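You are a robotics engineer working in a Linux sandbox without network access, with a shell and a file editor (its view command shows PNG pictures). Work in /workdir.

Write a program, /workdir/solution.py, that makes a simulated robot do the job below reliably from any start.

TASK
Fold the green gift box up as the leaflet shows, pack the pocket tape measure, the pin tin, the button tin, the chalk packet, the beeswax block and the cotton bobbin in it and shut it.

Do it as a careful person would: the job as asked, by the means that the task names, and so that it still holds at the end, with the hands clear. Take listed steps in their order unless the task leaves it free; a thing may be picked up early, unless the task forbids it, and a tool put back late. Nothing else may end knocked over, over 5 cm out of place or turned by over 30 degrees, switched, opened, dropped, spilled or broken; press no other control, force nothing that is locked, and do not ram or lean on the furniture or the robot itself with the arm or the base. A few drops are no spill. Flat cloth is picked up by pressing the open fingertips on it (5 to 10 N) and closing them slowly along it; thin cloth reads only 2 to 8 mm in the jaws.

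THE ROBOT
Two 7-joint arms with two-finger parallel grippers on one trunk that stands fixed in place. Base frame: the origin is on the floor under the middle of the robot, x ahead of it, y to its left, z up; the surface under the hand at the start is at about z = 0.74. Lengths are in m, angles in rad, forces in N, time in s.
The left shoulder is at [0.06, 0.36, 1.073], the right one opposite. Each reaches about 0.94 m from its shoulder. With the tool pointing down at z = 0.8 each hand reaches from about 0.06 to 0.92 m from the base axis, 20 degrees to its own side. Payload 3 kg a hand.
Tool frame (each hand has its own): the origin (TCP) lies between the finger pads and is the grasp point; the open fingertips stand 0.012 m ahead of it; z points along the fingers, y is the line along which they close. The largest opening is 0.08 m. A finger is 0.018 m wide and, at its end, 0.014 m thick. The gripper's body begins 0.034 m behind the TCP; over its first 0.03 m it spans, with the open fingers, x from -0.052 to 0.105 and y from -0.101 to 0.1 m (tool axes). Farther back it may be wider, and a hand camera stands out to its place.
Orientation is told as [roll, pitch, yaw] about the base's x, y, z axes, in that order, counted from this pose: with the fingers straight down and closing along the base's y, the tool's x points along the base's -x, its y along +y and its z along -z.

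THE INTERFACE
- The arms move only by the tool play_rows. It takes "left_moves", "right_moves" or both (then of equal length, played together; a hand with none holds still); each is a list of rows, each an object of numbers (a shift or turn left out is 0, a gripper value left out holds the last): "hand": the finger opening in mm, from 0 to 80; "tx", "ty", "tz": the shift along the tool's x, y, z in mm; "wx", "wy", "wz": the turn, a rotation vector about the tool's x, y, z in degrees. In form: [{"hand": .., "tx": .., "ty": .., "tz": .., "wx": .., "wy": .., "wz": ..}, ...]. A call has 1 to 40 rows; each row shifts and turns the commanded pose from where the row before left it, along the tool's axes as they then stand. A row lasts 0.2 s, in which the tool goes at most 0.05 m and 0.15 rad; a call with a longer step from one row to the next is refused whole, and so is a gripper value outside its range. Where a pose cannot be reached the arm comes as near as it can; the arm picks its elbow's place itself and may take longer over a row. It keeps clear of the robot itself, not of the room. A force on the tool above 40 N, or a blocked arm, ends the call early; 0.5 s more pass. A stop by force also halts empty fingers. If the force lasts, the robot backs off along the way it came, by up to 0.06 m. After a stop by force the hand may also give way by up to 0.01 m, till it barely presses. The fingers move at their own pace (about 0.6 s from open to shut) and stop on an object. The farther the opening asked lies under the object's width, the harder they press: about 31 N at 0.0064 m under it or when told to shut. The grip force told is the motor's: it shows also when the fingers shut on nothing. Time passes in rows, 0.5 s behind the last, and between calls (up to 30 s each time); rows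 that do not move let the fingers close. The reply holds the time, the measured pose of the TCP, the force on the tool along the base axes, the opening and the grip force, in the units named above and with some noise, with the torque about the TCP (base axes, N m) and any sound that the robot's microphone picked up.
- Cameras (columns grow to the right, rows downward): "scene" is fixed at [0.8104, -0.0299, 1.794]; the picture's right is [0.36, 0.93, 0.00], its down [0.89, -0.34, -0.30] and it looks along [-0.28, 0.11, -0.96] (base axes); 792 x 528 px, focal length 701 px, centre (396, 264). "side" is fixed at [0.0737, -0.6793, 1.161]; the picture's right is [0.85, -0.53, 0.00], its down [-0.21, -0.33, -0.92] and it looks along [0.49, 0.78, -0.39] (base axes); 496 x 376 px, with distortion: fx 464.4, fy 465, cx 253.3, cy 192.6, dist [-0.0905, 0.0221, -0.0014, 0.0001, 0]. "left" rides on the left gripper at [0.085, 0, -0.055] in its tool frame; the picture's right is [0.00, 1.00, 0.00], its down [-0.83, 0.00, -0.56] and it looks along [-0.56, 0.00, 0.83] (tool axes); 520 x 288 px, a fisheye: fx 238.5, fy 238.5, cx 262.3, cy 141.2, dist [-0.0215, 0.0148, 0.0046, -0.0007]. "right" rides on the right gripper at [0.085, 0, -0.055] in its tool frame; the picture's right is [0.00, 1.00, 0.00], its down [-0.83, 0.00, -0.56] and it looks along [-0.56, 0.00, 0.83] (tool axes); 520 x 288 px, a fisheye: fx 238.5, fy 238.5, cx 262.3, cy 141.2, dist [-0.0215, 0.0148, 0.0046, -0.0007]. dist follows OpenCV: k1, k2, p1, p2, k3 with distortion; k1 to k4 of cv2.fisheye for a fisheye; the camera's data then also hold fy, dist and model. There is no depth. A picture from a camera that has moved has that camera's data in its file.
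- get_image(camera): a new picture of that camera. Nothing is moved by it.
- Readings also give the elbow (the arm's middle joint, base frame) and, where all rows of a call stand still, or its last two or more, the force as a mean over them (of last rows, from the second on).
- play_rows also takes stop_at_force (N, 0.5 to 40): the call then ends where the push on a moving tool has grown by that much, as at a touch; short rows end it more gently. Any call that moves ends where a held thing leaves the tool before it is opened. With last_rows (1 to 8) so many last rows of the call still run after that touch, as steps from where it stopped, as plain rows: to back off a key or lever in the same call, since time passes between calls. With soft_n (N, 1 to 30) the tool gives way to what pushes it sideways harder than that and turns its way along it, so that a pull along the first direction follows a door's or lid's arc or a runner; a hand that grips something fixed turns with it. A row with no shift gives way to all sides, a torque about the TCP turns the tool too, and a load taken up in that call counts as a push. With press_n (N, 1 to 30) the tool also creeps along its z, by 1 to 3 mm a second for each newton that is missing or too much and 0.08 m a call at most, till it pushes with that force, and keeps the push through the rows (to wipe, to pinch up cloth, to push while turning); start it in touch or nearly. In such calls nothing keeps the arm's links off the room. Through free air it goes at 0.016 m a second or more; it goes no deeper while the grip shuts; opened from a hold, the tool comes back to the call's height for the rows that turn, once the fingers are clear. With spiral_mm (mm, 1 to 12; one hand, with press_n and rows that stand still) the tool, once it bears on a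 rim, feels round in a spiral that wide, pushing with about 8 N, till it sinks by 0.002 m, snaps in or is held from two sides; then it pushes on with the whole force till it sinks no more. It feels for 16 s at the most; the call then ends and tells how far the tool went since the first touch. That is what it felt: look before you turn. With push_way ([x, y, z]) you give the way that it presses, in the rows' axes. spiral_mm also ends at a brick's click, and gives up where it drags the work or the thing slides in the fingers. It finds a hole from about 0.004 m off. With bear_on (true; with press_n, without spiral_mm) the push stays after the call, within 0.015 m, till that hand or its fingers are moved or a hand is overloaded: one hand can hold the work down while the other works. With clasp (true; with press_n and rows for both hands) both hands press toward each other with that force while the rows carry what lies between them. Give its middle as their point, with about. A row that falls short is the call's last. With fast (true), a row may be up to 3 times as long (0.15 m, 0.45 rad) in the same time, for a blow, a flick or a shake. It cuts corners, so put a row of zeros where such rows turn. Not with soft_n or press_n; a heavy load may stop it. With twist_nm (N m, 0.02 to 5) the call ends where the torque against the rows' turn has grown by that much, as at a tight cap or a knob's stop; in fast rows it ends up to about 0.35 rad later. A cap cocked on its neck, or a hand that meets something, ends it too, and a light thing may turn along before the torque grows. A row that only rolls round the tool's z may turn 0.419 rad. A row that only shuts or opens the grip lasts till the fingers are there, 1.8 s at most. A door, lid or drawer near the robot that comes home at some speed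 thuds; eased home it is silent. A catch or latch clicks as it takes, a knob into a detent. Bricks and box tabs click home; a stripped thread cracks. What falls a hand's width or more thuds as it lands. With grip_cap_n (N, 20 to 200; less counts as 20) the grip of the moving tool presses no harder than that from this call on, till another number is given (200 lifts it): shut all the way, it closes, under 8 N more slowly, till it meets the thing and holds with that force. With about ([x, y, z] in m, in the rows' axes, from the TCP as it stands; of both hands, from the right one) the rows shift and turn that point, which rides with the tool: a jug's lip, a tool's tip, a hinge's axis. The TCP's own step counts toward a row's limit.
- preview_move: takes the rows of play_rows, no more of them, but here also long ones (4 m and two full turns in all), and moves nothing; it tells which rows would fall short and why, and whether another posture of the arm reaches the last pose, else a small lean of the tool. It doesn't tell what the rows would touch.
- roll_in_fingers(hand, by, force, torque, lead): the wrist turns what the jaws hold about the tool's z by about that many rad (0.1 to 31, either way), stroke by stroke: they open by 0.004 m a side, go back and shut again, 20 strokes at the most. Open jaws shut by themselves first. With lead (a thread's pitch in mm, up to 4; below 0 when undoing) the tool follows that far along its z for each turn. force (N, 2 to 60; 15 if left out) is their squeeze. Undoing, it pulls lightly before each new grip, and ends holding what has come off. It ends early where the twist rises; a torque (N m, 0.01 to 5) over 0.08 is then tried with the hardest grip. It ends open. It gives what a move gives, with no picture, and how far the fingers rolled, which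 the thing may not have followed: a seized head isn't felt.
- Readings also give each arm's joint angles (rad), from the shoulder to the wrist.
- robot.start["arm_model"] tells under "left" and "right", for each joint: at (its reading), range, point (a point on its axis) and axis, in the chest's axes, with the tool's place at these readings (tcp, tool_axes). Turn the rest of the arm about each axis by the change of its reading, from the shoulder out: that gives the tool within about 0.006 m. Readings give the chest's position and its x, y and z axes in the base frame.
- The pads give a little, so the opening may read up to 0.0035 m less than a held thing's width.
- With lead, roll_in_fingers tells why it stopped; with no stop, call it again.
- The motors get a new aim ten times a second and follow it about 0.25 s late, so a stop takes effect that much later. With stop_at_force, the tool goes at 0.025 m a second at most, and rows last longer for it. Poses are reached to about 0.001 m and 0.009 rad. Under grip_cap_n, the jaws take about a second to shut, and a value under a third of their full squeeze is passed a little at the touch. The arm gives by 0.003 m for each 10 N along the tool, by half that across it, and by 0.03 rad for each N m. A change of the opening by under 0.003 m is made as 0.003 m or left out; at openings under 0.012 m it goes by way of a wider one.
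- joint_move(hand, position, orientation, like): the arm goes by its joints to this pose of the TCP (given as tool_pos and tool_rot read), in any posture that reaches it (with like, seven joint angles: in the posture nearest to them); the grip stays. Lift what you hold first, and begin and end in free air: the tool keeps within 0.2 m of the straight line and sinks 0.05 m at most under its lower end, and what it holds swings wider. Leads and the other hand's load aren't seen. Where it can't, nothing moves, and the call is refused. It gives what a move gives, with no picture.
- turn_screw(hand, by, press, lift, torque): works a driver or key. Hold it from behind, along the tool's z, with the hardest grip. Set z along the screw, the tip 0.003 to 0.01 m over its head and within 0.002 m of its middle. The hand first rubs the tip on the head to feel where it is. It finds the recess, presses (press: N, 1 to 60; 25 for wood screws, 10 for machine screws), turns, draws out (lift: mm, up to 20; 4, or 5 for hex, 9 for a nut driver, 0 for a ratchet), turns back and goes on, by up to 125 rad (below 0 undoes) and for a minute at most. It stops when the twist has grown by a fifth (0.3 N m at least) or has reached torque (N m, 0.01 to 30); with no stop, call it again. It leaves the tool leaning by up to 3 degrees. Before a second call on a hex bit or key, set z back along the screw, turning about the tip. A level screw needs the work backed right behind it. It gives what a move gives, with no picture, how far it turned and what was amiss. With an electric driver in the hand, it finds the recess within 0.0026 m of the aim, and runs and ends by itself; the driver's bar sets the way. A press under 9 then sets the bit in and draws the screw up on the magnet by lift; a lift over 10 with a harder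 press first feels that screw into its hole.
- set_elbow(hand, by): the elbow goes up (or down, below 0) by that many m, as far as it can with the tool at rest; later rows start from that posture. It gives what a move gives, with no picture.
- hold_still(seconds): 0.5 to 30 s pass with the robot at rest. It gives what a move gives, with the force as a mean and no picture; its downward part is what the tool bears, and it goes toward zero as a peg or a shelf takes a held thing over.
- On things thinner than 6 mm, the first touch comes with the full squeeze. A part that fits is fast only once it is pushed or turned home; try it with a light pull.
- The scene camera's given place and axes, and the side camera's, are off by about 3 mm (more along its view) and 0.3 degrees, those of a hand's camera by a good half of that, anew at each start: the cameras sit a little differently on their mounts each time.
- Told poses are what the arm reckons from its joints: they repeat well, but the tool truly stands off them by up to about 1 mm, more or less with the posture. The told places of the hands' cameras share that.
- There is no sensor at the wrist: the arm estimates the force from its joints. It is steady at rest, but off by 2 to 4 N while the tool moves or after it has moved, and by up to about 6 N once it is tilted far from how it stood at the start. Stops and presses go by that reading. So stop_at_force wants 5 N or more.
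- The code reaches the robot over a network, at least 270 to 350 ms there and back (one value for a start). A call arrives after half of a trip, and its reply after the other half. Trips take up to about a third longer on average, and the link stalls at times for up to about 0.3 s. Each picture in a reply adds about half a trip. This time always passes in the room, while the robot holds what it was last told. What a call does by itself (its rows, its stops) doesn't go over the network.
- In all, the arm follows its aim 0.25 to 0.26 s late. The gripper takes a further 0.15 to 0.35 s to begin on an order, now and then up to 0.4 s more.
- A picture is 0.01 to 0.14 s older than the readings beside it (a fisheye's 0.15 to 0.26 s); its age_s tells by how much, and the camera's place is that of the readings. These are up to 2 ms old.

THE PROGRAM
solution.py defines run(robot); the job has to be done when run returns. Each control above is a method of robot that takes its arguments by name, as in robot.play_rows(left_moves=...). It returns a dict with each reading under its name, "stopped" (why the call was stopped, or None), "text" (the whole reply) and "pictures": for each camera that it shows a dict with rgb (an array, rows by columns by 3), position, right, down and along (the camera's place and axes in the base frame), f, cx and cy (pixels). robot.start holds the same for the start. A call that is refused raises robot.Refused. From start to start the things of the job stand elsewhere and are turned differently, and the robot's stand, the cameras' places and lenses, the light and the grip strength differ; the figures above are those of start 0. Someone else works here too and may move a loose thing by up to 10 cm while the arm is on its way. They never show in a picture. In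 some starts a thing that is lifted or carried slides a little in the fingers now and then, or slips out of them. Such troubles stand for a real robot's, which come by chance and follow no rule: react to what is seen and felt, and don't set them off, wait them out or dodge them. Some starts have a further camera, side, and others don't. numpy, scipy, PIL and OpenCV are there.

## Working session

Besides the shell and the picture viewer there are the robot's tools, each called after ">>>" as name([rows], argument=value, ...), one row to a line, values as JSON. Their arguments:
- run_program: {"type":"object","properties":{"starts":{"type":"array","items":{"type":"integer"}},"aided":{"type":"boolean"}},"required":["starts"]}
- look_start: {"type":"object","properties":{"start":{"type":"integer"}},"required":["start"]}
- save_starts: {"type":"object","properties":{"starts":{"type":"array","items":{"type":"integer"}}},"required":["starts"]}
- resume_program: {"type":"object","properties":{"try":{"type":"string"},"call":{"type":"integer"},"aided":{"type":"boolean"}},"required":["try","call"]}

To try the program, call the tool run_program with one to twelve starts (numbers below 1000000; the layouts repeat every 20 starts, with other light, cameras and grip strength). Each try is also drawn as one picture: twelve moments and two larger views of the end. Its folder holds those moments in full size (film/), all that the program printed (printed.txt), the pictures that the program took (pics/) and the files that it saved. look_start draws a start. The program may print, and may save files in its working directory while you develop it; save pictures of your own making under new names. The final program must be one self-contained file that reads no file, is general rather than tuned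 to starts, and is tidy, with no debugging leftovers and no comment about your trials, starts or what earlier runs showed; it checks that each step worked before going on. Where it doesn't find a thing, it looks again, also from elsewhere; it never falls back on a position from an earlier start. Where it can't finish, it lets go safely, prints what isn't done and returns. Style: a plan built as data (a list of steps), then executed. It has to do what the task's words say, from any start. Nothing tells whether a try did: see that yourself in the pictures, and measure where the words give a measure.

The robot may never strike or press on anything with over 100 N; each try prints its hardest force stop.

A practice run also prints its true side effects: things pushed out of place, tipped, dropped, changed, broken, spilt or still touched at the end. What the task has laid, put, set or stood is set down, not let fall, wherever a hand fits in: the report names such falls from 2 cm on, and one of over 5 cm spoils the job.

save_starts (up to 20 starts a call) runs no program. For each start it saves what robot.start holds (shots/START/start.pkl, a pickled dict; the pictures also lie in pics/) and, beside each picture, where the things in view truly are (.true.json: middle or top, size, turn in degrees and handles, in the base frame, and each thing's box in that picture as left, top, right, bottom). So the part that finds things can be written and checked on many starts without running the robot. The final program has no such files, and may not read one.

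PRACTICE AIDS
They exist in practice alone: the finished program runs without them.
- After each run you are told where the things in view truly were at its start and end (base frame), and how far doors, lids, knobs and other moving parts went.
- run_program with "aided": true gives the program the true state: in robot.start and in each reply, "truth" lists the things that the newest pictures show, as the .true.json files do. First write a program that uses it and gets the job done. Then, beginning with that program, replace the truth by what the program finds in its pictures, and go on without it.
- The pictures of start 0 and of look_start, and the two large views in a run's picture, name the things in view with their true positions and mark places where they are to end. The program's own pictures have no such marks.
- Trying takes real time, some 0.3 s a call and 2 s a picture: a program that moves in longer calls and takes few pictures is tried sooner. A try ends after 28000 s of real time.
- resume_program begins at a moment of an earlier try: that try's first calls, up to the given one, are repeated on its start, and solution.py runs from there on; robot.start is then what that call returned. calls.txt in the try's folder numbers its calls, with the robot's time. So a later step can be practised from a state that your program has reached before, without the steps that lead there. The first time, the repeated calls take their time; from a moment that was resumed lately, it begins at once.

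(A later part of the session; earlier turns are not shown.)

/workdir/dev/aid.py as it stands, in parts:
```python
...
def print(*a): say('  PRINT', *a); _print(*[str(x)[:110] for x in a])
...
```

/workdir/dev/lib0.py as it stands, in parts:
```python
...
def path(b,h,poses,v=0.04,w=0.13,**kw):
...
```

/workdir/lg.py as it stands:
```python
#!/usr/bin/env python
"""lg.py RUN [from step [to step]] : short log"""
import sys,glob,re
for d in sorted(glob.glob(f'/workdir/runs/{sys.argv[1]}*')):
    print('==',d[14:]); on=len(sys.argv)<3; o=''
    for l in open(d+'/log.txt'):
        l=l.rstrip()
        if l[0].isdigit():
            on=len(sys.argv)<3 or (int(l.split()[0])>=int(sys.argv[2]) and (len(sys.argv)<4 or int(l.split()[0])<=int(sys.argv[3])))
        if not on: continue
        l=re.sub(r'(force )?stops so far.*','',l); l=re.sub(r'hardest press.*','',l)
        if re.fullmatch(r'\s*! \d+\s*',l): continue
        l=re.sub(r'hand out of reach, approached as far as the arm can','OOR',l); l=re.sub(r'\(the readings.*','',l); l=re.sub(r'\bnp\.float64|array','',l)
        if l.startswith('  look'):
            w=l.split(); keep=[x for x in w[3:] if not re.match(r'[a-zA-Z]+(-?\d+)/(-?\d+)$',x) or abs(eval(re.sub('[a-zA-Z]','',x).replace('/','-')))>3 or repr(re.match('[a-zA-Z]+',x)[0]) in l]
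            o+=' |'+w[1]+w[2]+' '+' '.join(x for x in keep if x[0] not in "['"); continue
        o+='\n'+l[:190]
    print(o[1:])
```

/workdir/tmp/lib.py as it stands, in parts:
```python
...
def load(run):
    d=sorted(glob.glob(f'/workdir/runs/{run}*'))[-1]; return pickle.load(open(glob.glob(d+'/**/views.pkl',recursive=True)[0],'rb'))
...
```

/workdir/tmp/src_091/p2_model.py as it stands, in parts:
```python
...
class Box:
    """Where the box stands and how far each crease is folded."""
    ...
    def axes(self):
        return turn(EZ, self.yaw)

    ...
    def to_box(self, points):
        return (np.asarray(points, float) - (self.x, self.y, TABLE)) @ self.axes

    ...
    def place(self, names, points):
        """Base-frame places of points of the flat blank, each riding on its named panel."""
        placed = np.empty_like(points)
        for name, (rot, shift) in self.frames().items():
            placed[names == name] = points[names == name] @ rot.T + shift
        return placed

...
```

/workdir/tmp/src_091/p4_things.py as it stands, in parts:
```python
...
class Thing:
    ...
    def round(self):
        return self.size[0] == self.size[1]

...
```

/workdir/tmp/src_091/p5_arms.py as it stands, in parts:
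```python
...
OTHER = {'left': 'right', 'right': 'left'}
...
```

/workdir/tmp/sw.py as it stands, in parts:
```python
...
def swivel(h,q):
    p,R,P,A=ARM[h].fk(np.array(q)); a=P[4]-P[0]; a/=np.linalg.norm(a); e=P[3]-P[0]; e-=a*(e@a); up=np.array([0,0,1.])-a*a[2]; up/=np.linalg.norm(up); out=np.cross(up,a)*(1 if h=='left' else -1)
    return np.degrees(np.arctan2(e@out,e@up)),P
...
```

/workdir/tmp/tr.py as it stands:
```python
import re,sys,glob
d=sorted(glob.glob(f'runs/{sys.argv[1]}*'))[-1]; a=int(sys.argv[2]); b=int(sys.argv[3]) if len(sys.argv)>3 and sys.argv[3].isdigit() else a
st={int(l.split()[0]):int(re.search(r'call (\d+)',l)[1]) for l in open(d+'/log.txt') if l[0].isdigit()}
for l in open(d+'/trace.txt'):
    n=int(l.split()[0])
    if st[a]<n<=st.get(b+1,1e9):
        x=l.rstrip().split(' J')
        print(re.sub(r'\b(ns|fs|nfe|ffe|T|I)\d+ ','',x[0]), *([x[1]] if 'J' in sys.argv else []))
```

```bash
cd /workdir && ./lg.py 091_start436 1 8 | cut -c1-260; python tmp/tr.py 091_start436 8 | head -30 | cut -c1-200
```

```text
== 091_start436
1 slide the blank within reach call 18 t36 511,204,19 |23l d1.4,-2.1,-0.1 |31l d1.6,-1.1,-0.2 |33l d1.2,-0.3,-0.2 |35l d1.4,-1.0,-0.2 |38l d1.5,-1.1,-0.2 |46l d1.1,-1.6,0.0
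2 start the far side call 46 t103 424,231,-4 |51l d1.6,-1.6,0.0 |57r d1.6,-2.9,0.1
  table 60 0.2 0.2 F8 |66r d1.9,-3.2,0.3 fs27/29
3 start the near side call 66 t146 424,230,-5
  table 69 0.4 -3.7 F2 |75r d0.9,-2.5,-0.5 ns30/28
4 stand the near side up call 75 t171 427,230,-3 |80l d2.0,-1.4,0.4 |84r d1.9,-3.2,0.5 |91r d1.6,-2.9,-0.6 ns81/82
5 stand the far side up call 91 t211 426,230,-4 |98r d1.5,-3.4,-0.6 fs80/81
6 turn the far front ear in call 98 t235 426,230,-4 |104r d2.5,-2.9,-0.7 ffe82/80
7 turn the near front ear in call 104 t258 427,230,-4 |110r d1.5,-3.2,-0.6
8 fold the front wall over the ears call 110 t281 426,230,-4 |114r d1.5,-3.3,-0.5
  table 117 0.1 0.1 F11
  ! 126 stopped in row 14 (right hand): the force on the tool passed its limit at 40 N
  PRINT fold the front wall over the ears: stopped in row 14 (right hand): the force on the tool passed its limit at 40 N  |137l d0.3,-1.1,-0.7 F51/38 T50/54 I25/37 |142r d1.0,2.0,-0.5 T50/54 I25/37
  ! 148 stopped in row 6 (right hand): the force on the tool passed its limit at 42 N
  PRINT fold the front wall over the ears: stopped in row 6 (right hand): the force on the tool passed its limit at 42 N  |159l d0.0,-0.6,-0.7 F51/38 T50/54 I25/37 |164r d1.2,2.7,-0.4 T50/54 I25/37
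  ! 170 stopped in row 5 (right hand): the force on the tool passed its limit at 46 N
  PRINT fold the front wall over the ears: stopped in row 5 (right hand): the force on the tool passed its limit at 46 N  |181l d-0.0,-0.8,-0.8 F51/38 T50/54 I25/37 |187r d-1.6,-12.9,-0.6 T50/54 I25/37
  ! 193 stopped in row 5 (right hand): the force on the tool passed its limit at 45 N
  PRINT fold the front wall over the ears: stopped in row 5 (right hand): the force on the tool passed its limit at 45 N  |205l d0.4,-1.6,-0.6 F51/38 T50/54 I25/37 |210r d2.3,1.6,-0.3 T50/54 I25/37
  ! 216 stopped in row 6 (right hand): the force on the tool passed its limit at 40 N
  PRINT fold the front wall over the ears: stopped in row 6 (right hand): the force on the tool passed its limit at 40 N 
  PRINT Not done from 8 fold the front wall over the ears
111 t284 425,233 L[0,149,17]F-3,-2,24w80e7 R[1,-90,190]F-1,-1,1w0e0
112 t285 425,233 L[0,149,17]F-3,0,27w80e8 R[1,-90,190]F-1,-1,1w0e0
113 t287 425,233 L[0,149,17]F-3,0,28w80e8 R[-1,-90,190]F-0,-1,1w0e1
115 t293 425,233  L[0,149,17]F-2,-0,28w80e8 R[1,-209,72]F-0,-1,1w0e1
116 t294 425,233  L[0,149,17]F-3,0,28w80e8 R[0,-206,17]F-0,-1,-0w0e1
117 t296 425,233  L[0,149,17]F-2,0,27w80e8 R[-0,-206,12]F-2,-2,11w0e4
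118 t299 425,233  L[0,149,17]F-2,0,28w80e8 R[-0,-196,13]F-1,-4,2w0e1
119 t308 425,233 F57 L[0,150,17]F-2,-0,27w80e8 R[-0,-114,110]F-1,-3,3w0e3
120 t309 425,233 F57 L[0,150,17]F-2,0,27w80e8 R[-0,-114,110]F-1,-3,3w0e3
122 t314 425,233 F73 L[0,150,17]F-2,-0,27w80e8 R[-0,-86,86]F-1,1,8w56e4
123 t317 425,233 F67 L[0,150,17]F-3,0,28w80e8 R[-0,-80,78]F0,-0,1w41e1
124 t319 425,233 F65 L[0,150,17]F-3,-0,28w80e8 R[-0,-80,74]F2,-1,0w41e1
125 t322 425,233 F64 L[0,150,17]F-3,0,27w80e8 R[0,-80,70]F-0,1,2w42e1
126 t325 426,234 F69 L[1,150,17]F1,-2,4w80e8 R[1,-76,61]F1,-1,6w41e43
127 t328 426,234 F68 L[1,150,17]F-2,0,6w80e0 R[2,-76,62]F0,-1,1w59e2
128 t330 427,234 F38 L[1,150,17]F-1,-0,5w80e1 R[1,-76,72]F-1,1,-2w60e3
129 t332 427,234 L[1,150,17]F0,1,5w80e0 R[7,-174,198]F-0,1,0w60e3
130 t333 427,234 L[0,150,28]F1,0,-0w80e2 R[7,-174,198]F0,1,0w60e3
131 t336 427,234 F38 L[-5,250,199]F0,-0,-0w80e1 R[7,-174,198]F0,-0,0w60e3
132 t338 427,234 F38 L[6,290,279]F1,-0,-1w80e2 R[7,-174,198]F-1,-0,-0w60e3
133 t342 427,234 L[6,291,279]F0,-0,-0w80e1 R[52,-475,282]F-2,0,0w60e4
134 t345 427,234 L[6,291,279]F-0,-0,-0w80e1 R[53,-477,280]F-1,-0,1w60e4
135 t348 427,234 F38 L[6,291,279]F1,-1,-1w80e1 R[-0,-200,200]F-1,-0,1w0e0
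136 t350 427,234 F38 L[-1,152,201]F1,-1,-0w0e1 R[-0,-200,200]F-1,-0,1w0e0
138 t354 427,234 L[-0,147,19]F1,-0,1w80e1 R[-1,-203,200]F-2,-0,1w0e0
139 t355 427,234 L[1,147,17]F-3,-1,24w79e6 R[-1,-204,200]F-1,0,1w0e1
140 t356 427,234 L[1,147,17]F-3,-1,24w79e7 R[-1,-204,200]F-1,0,1w0e1
141 t358 427,234 L[1,147,17]F-3,-1,24w79e7 R[-0,-91,190]F-1,-1,0w0e1
143 t364 427,234 F38 L[1,144,17]F-3,-2,24w79e7 R[-0,-177,84]F-1,-0,1w56e1
144 t367 427,234 F53 L[1,144,17]F-3,-2,24w79e7 R[0,-113,76]F-1,-2,3w56e2
```

```bash
cd /workdir && for x in "422 307 310" "424 253 256" "427 248 251" "432 262 264" "438 319 320" "429 300 303" "426 264 267" "431 201 204" "428 238 241" "434 298 301"; do set -- $x; echo == $1; awk -v a=$2 -v b=$3 '$1>=a && $1<=b' runs/091_start$1/trace.txt | sed -E 's/(ns|fs|nfe|ffe|nbe|fbe|F|T|I|nw|fw)[0-9]+ //g' | cut -c1-220; done; sed -n 1,60p dev/kin.py
```

```text
== 422
307 t781 496,116 L20 fl54 B17 L[1,250,94]F0,17,11w0e9 R[-1,-82,28]F-3,-13,4w10e6 J1.26,-1.44,-1.94,2.50,-0.78,0.81,-1.43/1.34,0.77,-0.59,1.97,0.72,0.62,0.19
308 t788 500,121 L38 fl6 B75 L[-1,58,183]F1,3,2w0e1 R[-1,-77,29]F2,-2,2w10e1 J1.80,-0.90,-1.63,2.55,-0.91,0.63,-0.62/1.34,0.77,-0.59,1.97,0.73,0.63,0.21
309 t794 497,123 L32 B80 L[-1,57,183]F-0,2,1w0e1 R[-2,-76,28]F3,-1,4w10e1 J1.80,-0.91,-1.64,2.55,-0.91,0.62,-0.62/1.34,0.77,-0.59,1.97,0.72,0.62,0.20
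310 t798 494,123 L16 fl20 B33 L[-0,231,128]F0,-2,1w0e1 R[-3,-76,28]F-1,0,2w9e1 J1.28,-1.37,-1.85,2.56,-0.80,0.79,-1.31/1.34,0.77,-0.58,1.97,0.72,0.62,0.19
== 424
253 t680 496,102 L3 fl53 B28 L[2,250,94]F-1,20,10w0e9 R[1,-83,28]F0,-11,2w9e6 J1.41,-1.40,-1.93,2.40,-0.64,0.84,-1.54/1.32,0.73,-0.56,2.03,0.69,0.58,0.29
254 t687 496,105 L14 fl48 B91 L[1,62,184]F0,16,4w0e5 R[-0,-80,28]F-1,-1,0w9e2 J1.85,-0.81,-1.65,2.52,-0.72,0.60,-0.82/1.31,0.73,-0.56,2.03,0.70,0.58,0.30
255 t693 497,105 L14 fl48 B91 L[1,62,184]F-0,16,3w0e4 R[0,-80,28]F-1,-1,-0w9e2 J1.86,-0.81,-1.65,2.52,-0.72,0.59,-0.82/1.32,0.73,-0.56,2.03,0.70,0.58,0.30
256 t697 495,107 fl48 B44 L[-1,231,128]F1,0,1w0e1 R[-0,-78,28]F1,0,-1w9e1 J1.42,-1.29,-1.84,2.48,-0.65,0.79,-1.44/1.31,0.73,-0.55,2.03,0.70,0.58,0.29
== 427
248 t664 533,44 L17 fl43 B18 L[1,249,95]F-1,17,7w0e8 R[1,-84,28]F2,-12,-1w10e6 J1.46,-1.46,-1.98,2.51,-0.88,0.59,-1.24/1.24,0.77,-0.63,2.01,0.78,0.62,-0.03
249 t671 534,46 L12 fl-17 B90 L[2,64,186]F2,19,4w0e7 R[-1,-82,28]F-8,1,0w10e4 J2.08,-0.87,-1.74,2.39,-0.90,0.58,-0.48/1.25,0.76,-0.62,2.01,0.78,0.62,-0.02
250 t677 534,46 L12 fl-18 B90 L[2,63,185]F2,18,3w0e6 R[-1,-83,28]F-7,-1,2w10e4 J2.09,-0.87,-1.74,2.39,-0.91,0.58,-0.48/1.25,0.76,-0.62,2.01,0.78,0.62,-0.02
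251 t681 531,50 L5 fl14 B42 L[-0,231,129]F0,0,-1w0e0 R[-0,-79,28]F0,-0,-1w9e0 J1.50,-1.36,-1.89,2.55,-0.89,0.58,-1.11/1.25,0.77,-0.62,2.01,0.78,0.62,-0.03
== 432
262 t696 503,115 L13 fl54 B23 L[1,243,90]F-3,3,2w0e1 R[-1,-78,28]F2,-2,-1w9e1 J1.38,-1.30,-1.97,2.50,-0.57,0.68,-1.57/1.33,0.78,-0.59,1.96,0.72,0.64,0.19
263 t702 509,112 L13 fl32 B90 L[3,65,185]F0,23,6w0e8 R[1,-80,30]F2,0,-1w10e4 J1.83,-0.67,-1.65,2.56,-0.56,0.48,-0.87/1.33,0.78,-0.60,1.96,0.73,0.64,0.21
264 t708 506,114 L17 fl4 B91 L[1,58,183]F-2,5,2w0e1 R[-1,-78,29]F4,-4,1w10e2 J1.86,-0.67,-1.66,2.56,-0.56,0.46,-0.86/1.33,0.78,-0.59,1.96,0.72,0.64,0.20
== 438
319 t797 500,144 L14 fl55 B24 L[-0,243,91]F1,2,2w0e1 R[1,-76,28]F-0,-2,1w9e0 J1.25,-1.40,-1.96,2.50,-0.70,0.78,-1.50/1.34,0.82,-0.59,1.88,0.73,0.67,0.20
320 t804 506,142 L12 fl32 B91 L[2,69,185]F-0,5,3w0e11 R[3,-78,28]F2,-1,2w10e4 J1.70,-0.83,-1.61,2.58,-0.77,0.58,-0.76/1.36,0.83,-0.61,1.87,0.75,0.68,0.21
== 429
300 t771 489,122 L4 fl53 B40 L[-0,241,91]F-1,2,1w0e1 R[2,-76,28]F-2,-0,-1w10e1 J1.36,-1.36,-1.95,2.46,-0.64,0.79,-1.54/1.34,0.75,-0.57,1.99,0.71,0.61,0.27
301 t778 492,119 L14 fl48 B91 L[2,64,185]F2,22,7w0e7 R[3,-79,29]F-5,1,-1w10e5 J1.78,-0.79,-1.62,2.57,-0.70,0.57,-0.82/1.34,0.75,-0.57,2.00,0.71,0.61,0.28
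302 t783 493,119 L14 fl48 B91 L[2,63,185]F2,20,7w0e7 R[3,-79,28]F-4,-0,-1w10e5 J1.79,-0.79,-1.62,2.57,-0.71,0.57,-0.82/1.34,0.75,-0.57,2.00,0.71,0.61,0.28
303 t788 488,122 L4 fl49 B44 L[-0,232,128]F-1,-0,2w0e1 R[2,-76,28]F-0,0,-1w10e1 J1.35,-1.27,-1.84,2.52,-0.65,0.78,-1.44/1.34,0.75,-0.57,1.99,0.71,0.61,0.27
== 426
264 t685 442,157 L14 fl54 B24 L[0,242,92]F0,3,-1w0e1 R[1,-78,28]F1,-4,-1w9e1 J1.01,-1.37,-1.98,2.66,-0.78,0.81,-1.51/0.28,0.74,0.54,2.00,-0.67,0.59,1.14
265 t692 442,157 L16 fl53 B91 L[1,57,184]F-1,3,-0w0e1 R[1,-78,28]F0,-3,-0w9e1 J1.52,-0.84,-1.51,2.76,-0.88,0.54,-0.64/0.28,0.74,0.54,2.00,-0.67,0.59,1.14
266 t698 442,157 L17 fl53 B91 L[1,57,184]F-1,3,-0w0e1 R[1,-78,28]F0,-2,-0w9e1 J1.52,-0.84,-1.51,2.76,-0.88,0.54,-0.64/0.28,0.74,0.54,2.00,-0.67,0.59,1.14
267 t702 442,157 L4 fl53 B42 L[0,231,129]F-0,0,-1w0e0 R[1,-78,28]F0,-2,-0w9e1 J0.99,-1.31,-1.85,2.72,-0.79,0.81,-1.39/0.28,0.74,0.54,2.00,-0.67,0.59,1.14
== 431
201 t542 512,100 L14 fl52 B24 L[-0,243,92]F0,4,-1w0e1 R[4,-78,28]F-0,-2,1w10e1 J1.46,-1.34,-1.95,2.42,-0.59,0.73,-1.55/0.29,0.69,0.38,2.00,-0.49,0.53,1.00
202 t549 512,100 L16 fl53 B92 L[0,58,184]F-0,0,-1w0e1 R[4,-78,28]F-1,0,-1w10e1 J1.93,-0.73,-1.69,2.49,-0.61,0.52,-0.85/0.29,0.69,0.39,2.00,-0.49,0.53,1.00
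203 t554 512,100 L16 fl53 B91 L[-0,58,184]F-1,0,-1w0e1 R[4,-78,28]F-0,1,-2w10e1 J1.93,-0.73,-1.69,2.49,-0.61,0.52,-0.85/0.29,0.69,0.38,2.00,-0.49,0.53,1.00
204 t559 512,100 L4 fl53 B42 L[-1,231,129]F-1,-0,-0w0e1 R[4,-78,28]F-0,0,-0w10e1 J1.46,-1.23,-1.85,2.49,-0.57,0.70,-1.45/0.29,0.69,0.38,2.00,-0.49,0.53,1.00
== 428
238 t619 435,132 fl54 B32 L[-1,243,91]F1,6,-1w0e1 R[-1,-80,29]F-0,-1,-2w9e1 J1.16,-1.35,-1.96,2.60,-0.70,0.83,-1.57/1.37,0.66,-0.49,2.12,0.64,0.51,0.37
239 t626 435,132 L15 fl53 B91 L[-1,58,184]F1,6,0w0e1 R[-1,-80,29]F-1,-1,-3w9e1 J1.60,-0.81,-1.51,2.74,-0.79,0.55,-0.76/1.37,0.66,-0.49,2.12,0.64,0.51,0.37
240 t631 435,132 L15 fl53 B91 L[-1,58,184]F1,6,0w0e1 R[-1,-80,29]F-1,-1,-3w9e1 J1.60,-0.81,-1.51,2.74,-0.79,0.54,-0.76/1.37,0.66,-0.49,2.12,0.64,0.51,0.37
241 t636 435,132 L3 fl53 B42 L[-1,231,128]F-0,1,-1w0e1 R[-1,-80,29]F1,0,-3w9e1 J1.15,-1.27,-1.84,2.66,-0.70,0.82,-1.46/1.37,0.66,-0.49,2.12,0.63,0.51,0.38
== 434
298 t798 444,141 L13 fl54 B25 L[0,243,91]F-0,3,1w0e1 R[0,-78,29]F-0,-1,-1w9e1 J1.23,-1.33,-1.95,2.53,-0.63,0.86,-1.62/1.36,0.68,-0.50,2.08,0.63,0.54,0.41
299 t805 444,142 L16 fl54 B92 L[1,58,184]F-1,1,1w0e1 R[0,-78,29]F0,-1,-1w9e1 J1.61,-0.77,-1.51,2.71,-0.69,0.54,-0.88/1.36,0.68,-0.49,2.08,0.63,0.54,0.41
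300 t811 444,142 L16 fl54 B92 L[1,58,184]F-1,1,0w0e1 R[0,-78,29]F0,-0,-1w9e1 J1.61,-0.77,-1.51,2.71,-0.69,0.54,-0.88/1.36,0.68,-0.49,2.08,0.63,0.54,0.41
301 t815 444,141 L4 fl54 B42 L[1,231,129]F-1,0,0w0e1 R[0,-78,29]F1,1,-1w9e1 J1.22,-1.24,-1.83,2.59,-0.62,0.84,-1.53/1.36,0.68,-0.49,2.07,0.63,0.54,0.42
import numpy as np,pickle
from scipy.spatial.transform import Rotation as Rot
def rod(a,t):
    K=np.array([[0,-a[2],a[1]],[a[2],0,-a[0]],[-a[1],a[0],0]]); return np.eye(3)+np.sin(t)*K+(1-np.cos(t))*K@K
class Arm:
    def __init__(s,start,h):
        m=start['arm_model'][h]; c=np.array(start['chest position'])
        s.at=np.array(m['at']); s.rng=np.array(m['range']); s.pt=np.array(m['point'])+c; s.ax=np.array(m['axis']); s.ax/=np.linalg.norm(s.ax,axis=1)[:,None]
        s.tcp=np.array(m['tcp'])+c; s.R=np.array(m['tool_axes']).T
    def fk(s,q):
        R=np.eye(3); t=np.zeros(3); P=[];A=[]
        for i in range(7):
            P.append(R@s.pt[i]+t); A.append(R@s.ax[i])
            Ri=rod(s.ax[i],q[i]-s.at[i]); t=t+R@(s.pt[i]-Ri@s.pt[i]); R=R@Ri
        return R@s.tcp+t,R@s.R,np.array(P),np.array(A)
    def ik(s,q,p,R,it=30):
        q=q.copy()
        for _ in range(it):
            p0,R0,P,A=s.fk(q); e=np.r_[p-p0,Rot.from_matrix(R@R0.T).as_rotvec()*0.3]
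            if np.linalg.norm(e)<1e-4: break
            J=np.vstack([np.cross(A,p0-P).T,A.T*0.3])
            free=np.ones(7)
            for k in range(3):
                Jf=J*free; dq=Jf.T@np.linalg.solve(Jf@Jf.T+1e-4*np.eye(6),e)
                bad=(q+dq<s.rng[:,0])|(q+dq>s.rng[:,1])
                if not (bad&(free>0)).any(): break
                free[bad]=0
            q=np.clip(q+dq*min(1,0.3/max(1e-9,abs(dq).max())),s.rng[:,0],s.rng[:,1])
        return q,np.linalg.norm(e)
    def follow(s,q,p,R,n=12):
        p0,R0,_,_=s.fk(q); rv=Rot.from_matrix(R0.T@R).as_rotvec()
        for k in range(1,n+1): q,e=s.ik(q,p0+(p-p0)*k/n,R0@Rot.from_rotvec(rv*k/n).as_matrix())
        return q,e
    def caps(s,q):
        p,R,P,A=s.fk(q); x,y,z=R.T
        return {'upper':(P[0],P[3],.065),'fore':(P[3],P[4],.06),'w6':(P[4]-A[5]*.06,P[4]+A[5]*.06,.05),'w7':(p-z*.25,p-z*.12,.048),
                'hand':(p-z*.07-y*.075,p-z*.07+y*.075,.035),'cam':(p-z*.065,p-z*.065+x*.09,.025),'fing':(p,p-z*.04,.02)}
def segd(a,b,c,d):
    t=np.linspace(0,1,15)[:,None]; X=a+(b-a)*t; v=d-c; u=np.clip((X-c)@v/(v@v+1e-12),0,1)[:,None]
    return np.linalg.norm(X-c-v*u,axis=1).min()
def gap(c1,c2):
    return min((segd(a[0],a[1],b[0],b[1])-a[2]-b[2],k,l) for k,a in c1.items() for l,b in c2.items())
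```

```bash
cd /workdir && cat > tmp/fl.py <<'EOF'
exec(open('tmp/lib.py').read())
sys.path.insert(0,'dev'); sys.path.insert(0,'tmp'); import kin, sw
ST=pickle.load(open('shots/11/start.pkl','rb')); ARM={h:kin.Arm(ST,h) for h in OTHER}
import re
for s,n in ((424,254),(429,301),(425,287),(428,239),(434,299),(426,265),(431,202)):
    l=[x for x in open(f'runs/091_start{s}/trace.txt') if x.split()[0]==str(n)][0]
    x,y=map(float,l.split()[2].split(','))
    st=pickle.load(open(f'runs/091_start{s}/states.pkl','rb'))[16]['box']
    g=lambda k:float(re.search(r' '+k+r'(-?\d+) ',l).group(1))
    box=Box(st[0],st[1],st[2],{'back wall':g('B'),'lid':g('L'),'flap':g('fl')})
    q=np.array(list(map(float,l.split(' J')[1].split('/')[1].split(','))))
    p,R,P,A=ARM['right'].fk(q)
    tcp=box.to_box(p*1000)
    off=np.array([0,-77.5,28])-tcp; off[0]=0
    W=box.to_box(P[4]*1000)+off; E=box.to_box(P[3]*1000)+off; a6=box.axes.T@A[5]
    pts=np.array([(xx,327.5,1.5) for xx in np.linspace(-69,69,29)])
    tip=box.to_box(box.place(np.array(['flap']*len(pts)),pts))
    v=E-W; u=np.clip((tip-W)@v/(v@v),0,1)[:,None]; d=np.linalg.norm(tip-W-v*u,axis=1)
    t=np.linspace(-1,1,21)[:,None]
    print(s,'tip',tip[14].round(),'W',W.round(),'E',E.round(),'a6',a6.round(2),'dfore',d.min().round(),tip[d.argmin()].round(),'swivel',round(sw.swivel('right',q)[0]))
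print(ARM['right'].rng)
EOF
python tmp/fl.py; ls runs/091_start429/film | head -20
```

```text
424 tip [  0.   3. 219.] W [ -79. -102.  235.] E [-317. -226.  522.] a6 [-0.28  0.96 -0.  ] dfore 106.0 [-69.   3. 219.] swivel -21
429 tip [  0.   3. 219.] W [ -83. -100.  236.] E [-327. -222.  518.] a6 [-0.26  0.96 -0.  ] dfore 105.0 [-69.   3. 219.] swivel -22
425 tip [  0.   5. 219.] W [ -85. -103.  235.] E [-339. -233.  505.] a6 [-0.27  0.96  0.01] dfore 111.0 [-69.   5. 219.] swivel -24
428 tip [  0.  -2. 214.] W [ -83. -110.  235.] E [-293. -245.  538.] a6 [-0.36  0.93  0.  ] dfore 111.0 [-69.  -2. 214.] swivel -17
434 tip [ -0.  -8. 210.] W [ -83. -111.  236.] E [-295. -255.  534.] a6 [-0.39  0.92  0.  ] dfore 107.0 [-69.  -8. 210.] swivel -18
426 tip [  0.  -4. 212.] W [ -37. -157.  235.] E [-193. -379.  520.] a6 [-0.91  0.41  0.  ] dfore 155.0 [-39.  -4. 212.] swivel 21
431 tip [ -0.  -8. 211.] W [ -45. -154.  234.] E [-219. -352.  525.] a6 [-0.84  0.54 -0.  ] dfore 147.0 [-44.  -8. 211.] swivel 14
[[-2.86234  2.86234]
 [-1.72788  1.72788]
 [-2.86234  2.86234]
 [ 0.10472  3.03687]
 [-2.86234  2.86234]
 [-0.57596  3.12414]
 [-3.64774  2.07694]]
00_0s.png
01_41s.png
02_81s.png
03_122s.png
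04_179s.png
05_262s.png
06_362s.png
07_509s.png
08_714s.png
09_835s.png
10_976s.png
11_1135s.png
```

```bash
cd /workdir && sed -n '/^122 /,/^149 /p' runs/091_start436/trace.txt | grep -E "^(122|123|124|125|126|127|143|144|145|146|147|148) " | cut -c1-200; for r in runs/091_start4{22,24,25,26,27,28,29,31,32,34,38} runs/090_start4{00,01,03,06,09,10,12,13,15,16,17,19}; do python - $r <<'EOF'
import sys,re
r=sys.argv[1]
L=open(r+'/log.txt').read().split('\n')
i=[k for k,l in enumerate(L) if l.startswith('8 fold')][0]
look=[l for l in L[i:i+6] if ' look ' in l][0].split()
n=int(look[1]); d=[x for x in look if x.startswith('d')][0]
T={int(l.split()[0]):l for l in open(r+'/trace.txt')}
k=[m for m in range(n,n+40) if m in T and re.search(r'R\[[^\]]*\]F[^w]*w5[56]',T[m])][0]
o=[]
for m in range(k,k+5):
    l=T[m]; f=re.search(r' F(\d+) ',l); R=re.search(r'R\[([^\]]*)\]F([^w]*)w',l)
    o.append(f"F{f and f.group(1)}:{R.group(2)}")
print(r[-12:],d,*o,sum('!' in l and 'stopped in' in l for l in L[i:[k for k,l in enumerate(L) if l.startswith('9 slide')][0]]))
EOF
done
```

```text
122 t314 425,233 nfe87 ffe91 F73 T68 I14 L[0,150,17]F-2,-0,27w80e8 R[-0,-86,86]F-1,1,8w56e4 J1.78,-0.74,-2.25,2.62,-1.01,0.37,-1.20/0.67,0.59,0.28,1.94,-0.26,0.63,1.18
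123 t317 425,233 nfe88 ffe91 F67 T85 I10 L[0,150,17]F-3,0,28w80e8 R[-0,-80,78]F0,-0,1w41e1 J1.78,-0.74,-2.25,2.62,-1.01,0.37,-1.20/0.69,0.62,0.28,1.91,-0.26,0.65,1.18
124 t319 425,233 nfe87 ffe89 F65 T93 I9 L[0,150,17]F-3,-0,28w80e8 R[-0,-80,74]F2,-1,0w41e1 J1.78,-0.74,-2.25,2.62,-1.01,0.37,-1.20/0.69,0.63,0.27,1.91,-0.26,0.64,1.19
125 t322 425,233 nfe88 ffe88 F64 T96 I9 L[0,150,17]F-3,0,27w80e8 R[0,-80,70]F-0,1,2w42e1 J1.78,-0.74,-2.25,2.62,-1.01,0.37,-1.20/0.69,0.64,0.27,1.91,-0.27,0.63,1.19
126 t325 426,234 nfe88 ffe88 F69 T63 I55 L[1,150,17]F1,-2,4w80e8 R[1,-76,61]F1,-1,6w41e43 J1.77,-0.74,-2.24,2.62,-1.01,0.37,-1.20/0.69,0.65,0.27,1.93,-0.27,0.56,1.18
127 t328 426,234 nfe88 ffe88 F68 T66 I50 L[1,150,17]F-2,0,6w80e0 R[2,-76,62]F0,-1,1w59e2 J1.77,-0.74,-2.24,2.62,-1.01,0.37,-1.20/0.69,0.65,0.27,1.93,-0.27,0.56,1.18
143 t364 427,234 F38 T54 I37 L[1,144,17]F-3,-2,24w79e7 R[-0,-177,84]F-1,-0,1w56e1 J1.84,-0.69,-2.29,2.63,-0.90,0.32,-1.28/1.48,0.52,-0.59,2.19,0.53,0.58,0.56
144 t367 427,234 nfe83 ffe84 F53 T64 I42 L[1,144,17]F-3,-2,24w79e7 R[0,-113,76]F-1,-2,3w56e2 J1.84,-0.69,-2.29,2.63,-0.90,0.32,-1.28/1.48,0.65,-0.55,1.98,0.55,0.66,0.63
145 t370 427,234 nfe89 ffe90 F58 T64 I48 L[1,144,17]F-3,-2,24w79e7 R[0,-106,71]F-1,-0,1w56e1 J1.84,-0.69,-2.29,2.63,-0.90,0.32,-1.28/1.47,0.67,-0.54,1.96,0.55,0.66,0.64
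146 t372 427,234 nfe89 ffe91 F60 T67 I50 L[1,144,17]F-3,-1,24w79e7 R[1,-101,66]F-1,-1,2w56e1 J1.84,-0.69,-2.29,2.63,-0.90,0.32,-1.28/1.46,0.69,-0.53,1.94,0.56,0.66,0.64
147 t374 427,234 nfe104 ffe104 F68 T66 I51 L[1,144,17]F-3,-1,23w79e7 R[1,-95,63]F-4,-7,19w55e9 J1.84,-0.69,-2.29,2.62,-0.90,0.32,-1.28/1.45,0.70,-0.51,1.92,0.57,0.65,0.63
148 t376 427,236 nfe88 ffe94 F65 T66 I52 L[1,145,18]F1,-1,5w80e8 R[2,-85,63]F0,-3,6w42e46 J1.83,-0.69,-2.28,2.63,-0.90,0.33,-1.28/1.44,0.71,-0.50,1.90,0.57,0.65,0.63
091_start422 d-1.0,-0.7,-0.1 F91:-2,1,6 F87:0,-1,5 F85:0,-1,4 F83:2,-0,3 F89:-2,1,4 1
091_start424 d-2.4,-0.3,0.3 F91:-0,1,5 F86:1,-0,2 F84:2,-1,3 F83:3,-0,1 F89:1,3,2 1
091_start426 d0.6,-2.2,0.5 F90:0,0,6 F86:1,-1,2 F85:1,-2,2 F83:2,-1,1 F89:0,1,4 0
091_start427 d0.7,-1.1,0.1 F91:4,3,4 F87:2,2,1 F85:0,1,2 F83:4,1,1 F89:3,4,2 1
091_start428 d0.5,-0.9,0.2 F91:1,-0,4 F87:1,1,1 F85:2,0,2 F83:0,1,2 F89:1,2,2 0
091_start429 d0.9,-2.9,0.3 F76:-0,0,7 F70:1,2,2 F68:2,0,3 F67:2,0,-0 F88:-0,1,3 0
091_start431 d1.7,-0.1,0.1 F90:1,2,6 F87:1,3,2 F86:-0,2,2 F84:1,0,0 F89:1,3,2 1
091_start432 d-1.3,-0.0,0.0 F92:1,1,5 F89:2,-0,0 F88:3,-1,0 F86:1,-0,1 F89:2,1,1 1
091_start434 d-0.3,-0.8,-0.3 F93:0,3,5 F90:1,1,0 F88:1,-0,1 F86:1,-0,2 F89:-0,2,3 1
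091_start438 d-1.1,0.5,0.5 F93:1,2,10 F90:1,1,3 F88:1,2,2 F86:1,1,2 F89:1,3,6 0
090_start400 d-0.2,0.1,0.4 F92:-0,1,6 F88:-0,-1,2 F86:1,-0,1 F85:1,-1,3 F89:1,2,2 1
090_start401 d0.0,-0.6,0.2 F91:-1,1,7 F85:0,-0,3 F84:0,-1,2 F82:2,-0,2 F89:1,2,2 0
090_start403 d-1.5,-1.3,-0.2 F92:0,1,6 F88:-1,1,3 F86:-1,0,2 F84:-1,-0,1 F89:-1,2,5 1
090_start406 d-1.8,-1.4,0.1 F91:-1,1,7 F88:0,-1,2 F86:1,-1,2 F84:3,-1,-0 F89:-0,3,3 1
090_start409 d-0.8,-0.4,-0.2 F93:3,2,5 F89:2,-1,2 F88:0,1,1 F85:1,-0,1 F89:1,2,3 0
090_start412 d-0.1,-1.5,-0.4 F92:2,5,9 F87:3,3,2 F85:1,3,2 F84:2,2,2 F89:2,4,5 0
090_start413 d-0.7,0.2,0.3 F92:0,1,7 F88:-1,-1,0 F86:-1,-0,2 F84:-1,2,2 F89:-2,2,4 1
090_start415 d-0.6,-2.6,0.3 F92:-2,1,6 F87:-2,0,2 F86:-0,0,2 F83:1,1,1 F89:-0,2,3 1
090_start417 d0.9,-0.9,-0.1 F93:1,1,6 F87:-1,-2,2 F85:1,-1,1 F84:0,1,2 F89:2,2,6 1
090_start419 d-0.4,-0.6,-0.2 F92:0,3,6 F88:2,1,1 F86:1,-1,3 F85:2,1,1 F89:1,4,1 1Traceback (most recent call last):
  File "<stdin>", line 8, in <module>
IndexError: list index out of range
Traceback (most recent call last):
  File "<stdin>", line 8, in <module>
IndexError: list index out of range
Traceback (most recent call last):
  File "<stdin>", line 8, in <module>
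IndexError: list index out of range
```

```bash
cd /workdir && for s in 422 425 438; do ./lg.py 091_start$s 11 14 | cut -c1-220; done; cat tmp/around.py | head -20
```

```text
== 091_start422
11 turn the near back ear in call 146 t372 486,119,4 |153l d-0.4,-0.7,0.2 |159r d-1.8,-0.7,0.2 fbe79/84 |165r d-1.7,-0.9,0.2 nbe81/85 fbe79/84
12 crease the near wing call 165 t416 484,119,4
  table 168 0.4 -3.1 F1 |175r d-1.6,-0.8,0.1 nbe80/85 fbe77/84
  table 178 0.4 -3.1 F0
  ! 179 stopped in row 13 (right hand): the force on the tool passed its limit at 40 N
  PRINT crease the near wing: stopped in row 13 (right hand): the force on the tool passed its limit at 40 N  |190l d-0.4,-1.7,0.1 |196r d-1.3,-1.8,0.0 nbe79/85 fbe77/84
  table 199 0.3 0.3 F7 |206r d-1.0,-1.6,-0.5 nbe79/85 fbe76/84 nw17/17 |213r d-1.4,-0.9,-0.7 nbe80/85 fbe76/84 nw98/99
13 crease the far wing call 213 t551 488,120,4 |220r d-2.5,-1.3,-0.8 nbe80/85 fbe76/84 |227l d-0.9,-1.6,-0.7 nbe80/85 fbe76/84
  table 230 0.3 0.3 F9 |237l d-0.9,-1.7,0.1 nbe80/85 fbe76/84 fw91/91
14 start the flap call 237 t607 490,122,5
  ! 240 stopped in row 5 (left hand): the force on the tool passed its limit at 40 N
  PRINT start the flap: stopped in row 5 (left hand): the force on the tool passed its limit at 40 N  |250r d-1.5,-0.6,0.1 nbe81/85 fbe77/84 |257l d-0.4,-1.6,0.3 nbe81/85 fbe77/84
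  table 260 0.3 0.3 F10 |266l d-1.4,-1.8,0.1 nbe81/85 fbe77/84 fl25/26
== 091_start425
11 turn the near back ear in call 156 t394 524,104,-2 |161l d1.0,0.1,-0.2 I98/94 |167r d0.6,-0.2,-0.4 fbe78/83 |173r d0.4,-0.7,-0.4 nbe78/82 fbe77/83
12 crease the near wing call 173 t435 523,102,-2
  table 176 0.4 -2.7 F-0 |183r d0.1,-0.7,0.0 nbe76/82 fbe75/83 nw16/15
  ! 186 stopped in row 2 (left hand): the force on the tool passed its limit at 40 N
  PRINT crease the near wing: stopped in row 2 (left hand): the force on the tool passed its limit at 40 N  |197l d1.3,0.3,0.3 I98/94 |203r d0.2,-0.6,0.2 nbe76/82 fbe75/83 nw18/17 |210r d0.7,-0.6,0.4 nbe77/82 fbe74/83 nw
13 crease the far wing call 210 t535 526,103,-3 |217r d-0.1,0.7,0.2 nbe77/82 fbe74/83 |224l d1.0,-0.2,0.4 nbe77/82 fbe74/83
  table 227 0.5 0.5 F7 |234l d0.5,0.3,-0.0 nbe77/82 fbe74/83 fw91/92
14 start the flap call 234 t592 529,106,-2
  table 237 0.4 0.4 F11 |243l d0.1,-1.1,-0.3 nbe77/82 fbe74/83 fl25/27
== 091_start438
11 turn the near back ear in call 187 t459 492,141,5 |192l d-1.3,-1.8,0.0 |198r d-1.4,-1.8,-0.0 fbe80/84 |204r d-1.3,-1.7,0.0 nbe82/85 fbe79/84
12 crease the near wing call 204 t500 491,141,5
  table 207 0.4 -3.7 F4 |214r d-1.3,-1.4,0.2 nbe80/85 fbe78/84 nw12/10
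  table 217 0.4 -3.2 F1 |224r d-1.0,-1.4,0.2 nbe79/85 fbe77/84 nw91/91
13 crease the far wing call 224 t564 493,142,5 |231r d-1.9,-2.1,0.1 nbe79/85 fbe77/84 |238l d-0.8,-1.6,0.1 nbe79/85 fbe77/84
  table 241 0.2 0.2 F9 |248l d-1.4,-1.7,0.0 nbe79/85 fbe77/84 fw91/91
14 start the flap call 248 t619 495,144,6
  ! 251 stopped in row 5 (left hand): the force on the tool passed its limit at 40 N
  PRINT start the flap: stopped in row 5 (left hand): the force on the tool passed its limit at 40 N  |261r d-1.1,-1.0,0.1 nbe79/85 fbe78/84 |268l d-1.7,-2.2,0.3 nbe79/85 fbe78/84
  table 271 0.4 0.4 F11 |277l d-2.4,-1.0,0.0 nbe79/85 fbe78/84 fl27/27
import re,sys,glob
d=sorted(glob.glob(f'runs/{sys.argv[1]}*'))[-1]; a,b=int(sys.argv[2]),int(sys.argv[3])
for l in open(d+'/trace.txt'):
    n=int(l.split()[0])
    if a<=n<=b:
        x=l.rstrip().split(' J'); print(re.sub(r'\b(ns|fs|nfe|ffe|T|I|F|nbe|fbe|nw|fw)\d+ ','',x[0]),*([x[1]] if 'J' in sys.argv else []))
```

```bash
cd /workdir && cat > tmp/s8.py <<'EOF'
import sys,re,glob
for r in sorted(sum([glob.glob('runs/'+a+'*') for a in sys.argv[1:]],[])):
    try:
        L=open(r+'/log.txt').read().split('\n')
        i=[k for k,l in enumerate(L) if l.startswith('8 fold')][0]
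    except Exception: continue
    look=[l for l in L[i:i+6] if ' look ' in l][0].split()
    n=int(look[1]); d=[x for x in look if x.startswith('d')][0]
    T={int(l.split()[0]):l for l in open(r+'/trace.txt')}
    k=[m for m in range(n,n+40) if m in T and re.search(r'R\[[^\]]*\]F[^w]*w5[56]',T[m])][0]
    o=[]
    for m in (k-4,k-2,k,k+3,k+4):
        l=T.get(m,''); f=[re.search(r' '+a+r'(-?\d+) ',l) for a in 'FTI']; R=re.search(r'R\[([^\]]*)\]F([^w]*)w',l)
        o.append('/'.join(x.group(1) if x else '-' for x in f)+f":{R and R.group(2)}")
    j=([k for k,l in enumerate(L) if l.startswith('9 slide')]+[len(L)])[0]
    tb=[l.split()[2:] for l in L[i:j] if l.startswith('  table')]
    print(r[-12:],d,tb[0] if tb else '',*o,'stops',sum('!' in l and 'stopped in' in l and '40 N' in l for l in L[i:j]),'P',sum('PRINT' in l for l in L[i:j]))
EOF
python tmp/s8.py 091 090 089 088
```

```text
088_start262 d-0.1,1.2,0.8 ['0.8', '0.8', 'F9'] -/-/-:-1,-9,2 72/8/7:-2,-1,-1 92/47/14:-0,3,6 83/82/8:-0,1,2 89/97/62:1,3,4 stops 0 P 0
088_start263 d1.6,-0.7,0.5 ['0.3', '0.3', 'F10'] -/-/-:-3,-7,0 72/8/8:0,-2,1 92/45/14:1,2,6 83/80/9:2,-0,2 89/97/62:1,1,3 stops 0 P 0
088_start264 d-1.3,-2.3,0.0 ['0.0', '0.0', 'F10'] -/-/-:2,-6,0 72/8/7:3,-4,-0 92/44/14:3,1,6 86/77/8:1,-0,1 89/97/62:2,2,4 stops 0 P 0
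088_start265 d0.9,-0.2,-0.4 ['0.5', '0.5', 'F8'] -/-/-:-1,-9,-0 73/8/7:2,-1,1 92/47/14:-1,3,6 84/81/8:2,1,-0 89/97/60:1,2,4 stops 0 P 0
088_start266 d1.0,-1.4,-0.4 ['0.6', '0.6', 'F15'] -/-/-:-0,-8,2 72/8/7:-3,-1,-1 92/48/14:-1,-0,5 84/82/8:-1,-1,2 89/97/62:-1,3,1 stops 0 P 0
088_start267 d0.4,-3.3,-0.4 ['0.5', '0.5', 'F11'] -/-/-:1,-4,1 71/8/7:3,-2,-0 90/48/14:3,3,6 82/83/8:1,-0,2 89/97/62:2,3,5 stops 0 P 0
088_start268 d1.3,-2.5,0.1 ['0.0', '0.0', 'F8'] -/-/-:-1,-7,0 72/8/7:-2,-2,0 91/46/14:-0,0,5 82/80/10:-0,-1,0 89/97/63:1,2,3 stops 0 P 0
088_start270 d0.3,-0.9,-0.3 ['0.0', '0.0', 'F9'] -/-/-:1,-7,2 72/8/7:-1,-1,-1 92/47/14:-2,2,6 84/81/8:1,1,1 89/97/61:-1,4,1 stops 0 P 0Traceback (most recent call last):
  File "/workdir/tmp/s8.py", line 10, in <module>
    k=[m for m in range(n,n+40) if m in T and re.search(r'R\[[^\]]*\]F[^w]*w5[56]',T[m])][0]
      ~~~~~~~~~~~~~~~~~~~~~~~~~~~~~~~~~~~~~~~~~~~~~~~~~~~~~~~~~~~~~~~~~~~~~~~~~~~~~~~~~~~^^^
IndexError: list index out of range
```

```bash
cd /workdir && sed -i 's/w5\[56\]/w5[4-7]/; s/    k=\[m for m in range(n,n+40) if m in T and re.search(\(.*\),T\[m\])\]\[0\]/    k=([m for m in range(n,n+40) if m in T and re.search(\1,T[m])]+[n])[0]/' tmp/s8.py && python tmp/s8.py 091 090 089 | cut -c5-
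```

```text
start245 d1.4,-1.3,-0.5 ['0.3', '0.3', 'F11'] -/-/-:1,-3,1 71/8/7:-2,-3,2 92/44/14:-1,2,6 83/80/8:1,-0,2 89/96/63:-0,1,5 stops 0 P 0
start246 d-1.8,-2.5,-0.5 ['-0.3', '-0.3', 'F10'] -/-/-:-1,-7,2 72/8/7:1,-1,1 92/46/14:1,2,6 84/80/8:0,1,2 89/97/62:1,2,2 stops 0 P 0
start264 d-2.2,-1.5,-0.6 ['-0.1', '-0.1', 'F11'] -/-/-:0,-10,1 72/8/7:-0,-4,-1 92/45/14:1,1,6 85/79/8:3,0,2 89/97/62:1,1,3 stops 0 P 0
start266 d1.1,-0.4,-0.2 ['0.4', '0.4', 'F12'] -/-/-:-0,-9,1 73/8/7:-1,-1,-0 90/49/14:-0,0,4 83/81/9:-1,-1,2 89/97/62:-2,1,3 stops 0 P 0
start267 d0.2,-2.7,0.1 ['0.7', '0.7', 'F13'] -/-/-:0,-5,4 72/8/7:-0,-0,0 90/50/14:0,1,7 83/81/10:2,1,-1 89/97/63:2,4,2 stops 0 P 0
start268 d0.3,0.2,-0.1 ['0.0', '0.0', 'F11'] -/-/-:1,-12,3 72/8/7:-1,-3,-1 91/49/14:-0,2,6 82/82/8:-1,1,-1 89/97/61:-0,2,3 stops 0 P 0
start271 d1.7,-0.1,0.3 ['0.5', '0.5', 'F10'] -/-/-:-2,-9,3 72/8/7:1,-4,1 91/48/14:1,0,8 82/83/8:-0,1,0 89/97/62:-1,0,4 stops 0 P 0
start274 d1.1,-1.2,-0.6 ['0.5', '0.5', 'F8'] -/-/-:-0,-8,2 72/8/7:2,-2,1 92/46/14:-0,1,6 84/80/8:1,-0,3 89/97/62:0,1,3 stops 0 P 0
start281 d-0.5,-0.4,-0.3 ['0.1', '0.1', 'F10'] -/-/-:-2,-10,3 72/8/7:0,-3,1 93/44/14:-0,1,7 84/80/8:-2,0,1 89/97/61:0,1,5 stops 0 P 0
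start289 d0.6,1.4,-0.6 ['0.3', '0.3', 'F10'] -/-/-:1,-13,3 72/8/7:3,-3,0 92/46/14:2,1,8 84/82/8:1,-1,1 89/97/62:0,0,5 stops 1 P 0
start293 d-0.3,0.1,-0.3 ['0.0', '0.0', 'F12'] -/-/-:-3,-10,4 73/8/7:1,-2,4 93/44/14:0,2,9 85/78/8:1,1,3 89/97/60:-0,2,7 stops 0 P 0
start296 d2.4,-0.3,-0.1 ['0.3', '0.3', 'F10'] -/-/-:1,-8,2 72/8/7:-1,-1,-1 91/48/14:-0,1,5 83/79/11:1,-1,2 89/97/62:1,3,3 stops 0 P 0
start400 d-0.2,0.1,0.4 ['-0.2', '-0.2', 'F7'] -/-/-:1,-6,1 72/8/8:-1,-3,-1 92/45/14:-0,1,6 85/79/8:1,-1,3 89/97/60:1,2,2 stops 0 P 0
start401 d0.0,-0.6,0.2 ['1.0', '1.0', 'F12'] -/-/-:-1,-6,2 72/8/7:0,-2,1 91/49/13:-1,1,7 82/85/8:2,-0,2 89/96/63:1,2,2 stops 0 P 0
start403 d-1.5,-1.3,-0.2 ['0.1', '0.1', 'F9'] -/-/-:-2,-5,1 72/8/7:-2,-2,1 92/46/14:0,1,6 84/80/8:-1,-0,1 89/97/62:-1,2,5 stops 0 P 0
start406 d-1.8,-1.4,0.1 ['0.4', '0.4', 'F14'] -/-/-:1,-10,2 72/8/7:-4,-3,0 91/46/14:-1,1,7 84/81/8:3,-1,-0 89/97/62:-0,3,3 stops 1 P 1
start409 d-0.8,-0.4,-0.2 ['0.2', '0.2', 'F9'] -/-/-:-1,-5,3 72/8/7:-2,-0,0 93/42/14:3,2,5 85/78/9:1,-0,1 89/97/62:1,2,3 stops 0 P 0
start410 d-2.2,2.1,-0.3 ['0.2', '0.2', 'F12'] -/-/-:-1,-12,3 73/8/8:0,-2,-0 92/46/14:-0,3,6 83/81/8:-0,1,3 89/97/60:0,2,4 stops 0 P 0
start412 d-0.1,-1.5,-0.4 ['-0.1', '-0.1', 'F11'] -/-/-:2,-6,4 72/8/7:1,1,4 92/46/14:2,5,9 84/81/8:2,2,2 89/97/62:2,4,5 stops 0 P 0
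start413 d-0.7,0.2,0.3 ['0.4', '0.4', 'F10'] -/-/-:-2,-9,3 72/8/7:-0,-2,0 92/44/14:0,1,7 84/80/8:-1,2,2 89/97/62:-2,2,4 stops 0 P 0
start415 d-0.6,-2.6,0.3 ['0.1', '0.1', 'F7'] -/-/-:-2,-5,-1 71/8/8:-1,-2,-0 92/45/14:-2,1,6 83/81/8:1,1,1 89/97/62:-0,2,3 stops 0 P 0
start416 d0.1,-2.5,0.2 ['0.4', '0.4', 'F10'] -/-/-:-2,-4,2 72/8/7:0,-3,1 91/46/14:-1,2,5 82/83/8:1,-2,2 89/96/63:-0,1,4 stops 1 P 0
start417 d0.9,-0.9,-0.1 ['-0.3', '-0.3', 'F7'] -/-/-:-2,-10,4 72/8/7:1,-3,1 93/44/14:1,1,6 84/80/8:0,1,2 89/97/60:2,2,6 stops 0 P 0
start419 d-0.4,-0.6,-0.2 ['0.9', '0.9', 'F12'] -/-/-:-1,-9,4 72/8/7:2,-1,1 92/48/14:0,3,6 85/80/9:2,1,1 89/97/61:1,4,1 stops 0 P 0
start422 d-1.0,-0.7,-0.1 ['0.4', '0.4', 'F12'] -/-/-:-2,-6,3 72/8/7:-2,-3,2 91/48/14:-2,1,6 83/82/8:2,-0,3 89/97/62:-2,1,4 stops 0 P 0
start424 d-2.4,-0.3,0.3 ['0.9', '0.9', 'F9'] -/-/-:1,-6,1 72/8/7:1,-2,1 91/48/14:-0,1,5 83/83/8:3,-0,1 89/97/62:1,3,2 stops 0 P 0
start425 d1.2,0.2,-0.6 ['0.4', '0.4', 'F10'] -/-/-:-2,-10,2 73/8/7:2,-1,0 92/47/14:0,2,6 84/81/8:1,1,2 89/97/61:-0,2,3 stops 0 P 0
start426 d0.6,-2.2,0.5 ['0.3', '0.3', 'F11'] -/-/-:-2,-5,0 72/8/7:1,-3,0 90/49/14:0,0,6 83/81/10:2,-1,1 89/97/62:0,1,4 stops 0 P 0
start427 d0.7,-1.1,0.1 ['-0.1', '-0.1', 'F7'] -/-/-:2,-5,-1 72/8/7:3,1,-2 91/47/14:4,3,4 83/80/8:4,1,1 89/97/62:3,4,2 stops 0 P 0
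start428 d0.5,-0.9,0.2 ['0.1', '0.1', 'F9'] -/-/-:2,-8,-0 72/8/7:-1,-2,-1 91/48/14:1,-0,4 83/82/8:0,1,2 89/97/62:1,2,2 stops 0 P 0
start429 d0.9,-2.9,0.3 ['-0.1', '-0.1', 'F9'] -/-/-:1,-4,-1 63/16/14:1,-5,6 76/63/15:-0,0,7 67/91/12:2,0,-0 88/78/84:-0,1,3 stops 0 P 0
start431 d1.7,-0.1,0.1 ['1.5', '1.5', 'F12'] -/-/-:-1,-8,1 73/8/7:0,-1,1 90/50/14:1,2,6 84/83/8:1,0,0 89/97/61:1,3,2 stops 0 P 0
start432 d-1.3,-0.0,0.0 ['0.4', '0.4', 'F6'] -/-/-:3,-8,-2 72/8/7:1,-2,0 92/46/14:1,1,5 86/77/8:1,-0,1 89/97/61:2,1,1 stops 0 P 0
start434 d-0.3,-0.8,-0.3 ['-0.2', '-0.2', 'F6'] -/-/-:-2,-11,2 72/8/7:1,-1,0 93/43/14:0,3,5 86/77/8:1,-0,2 89/97/61:-0,2,3 stops 0 P 0
start436 d1.5,-3.3,-0.5 ['0.1', '0.1', 'F11'] -/-/-:-1,-4,2 57/25/14:-1,-3,3 73/68/14:-1,1,8 64/96/9:-0,1,2 69/63/55:1,-1,6 stops 2 P 6
start438 d-1.1,0.5,0.5 ['0.1', '0.1', 'F11'] -/-/-:-2,-10,7 72/8/7:1,-2,1 93/44/14:1,2,10 86/79/8:1,1,2 89/97/62:1,3,6 stops 0 P 0
```

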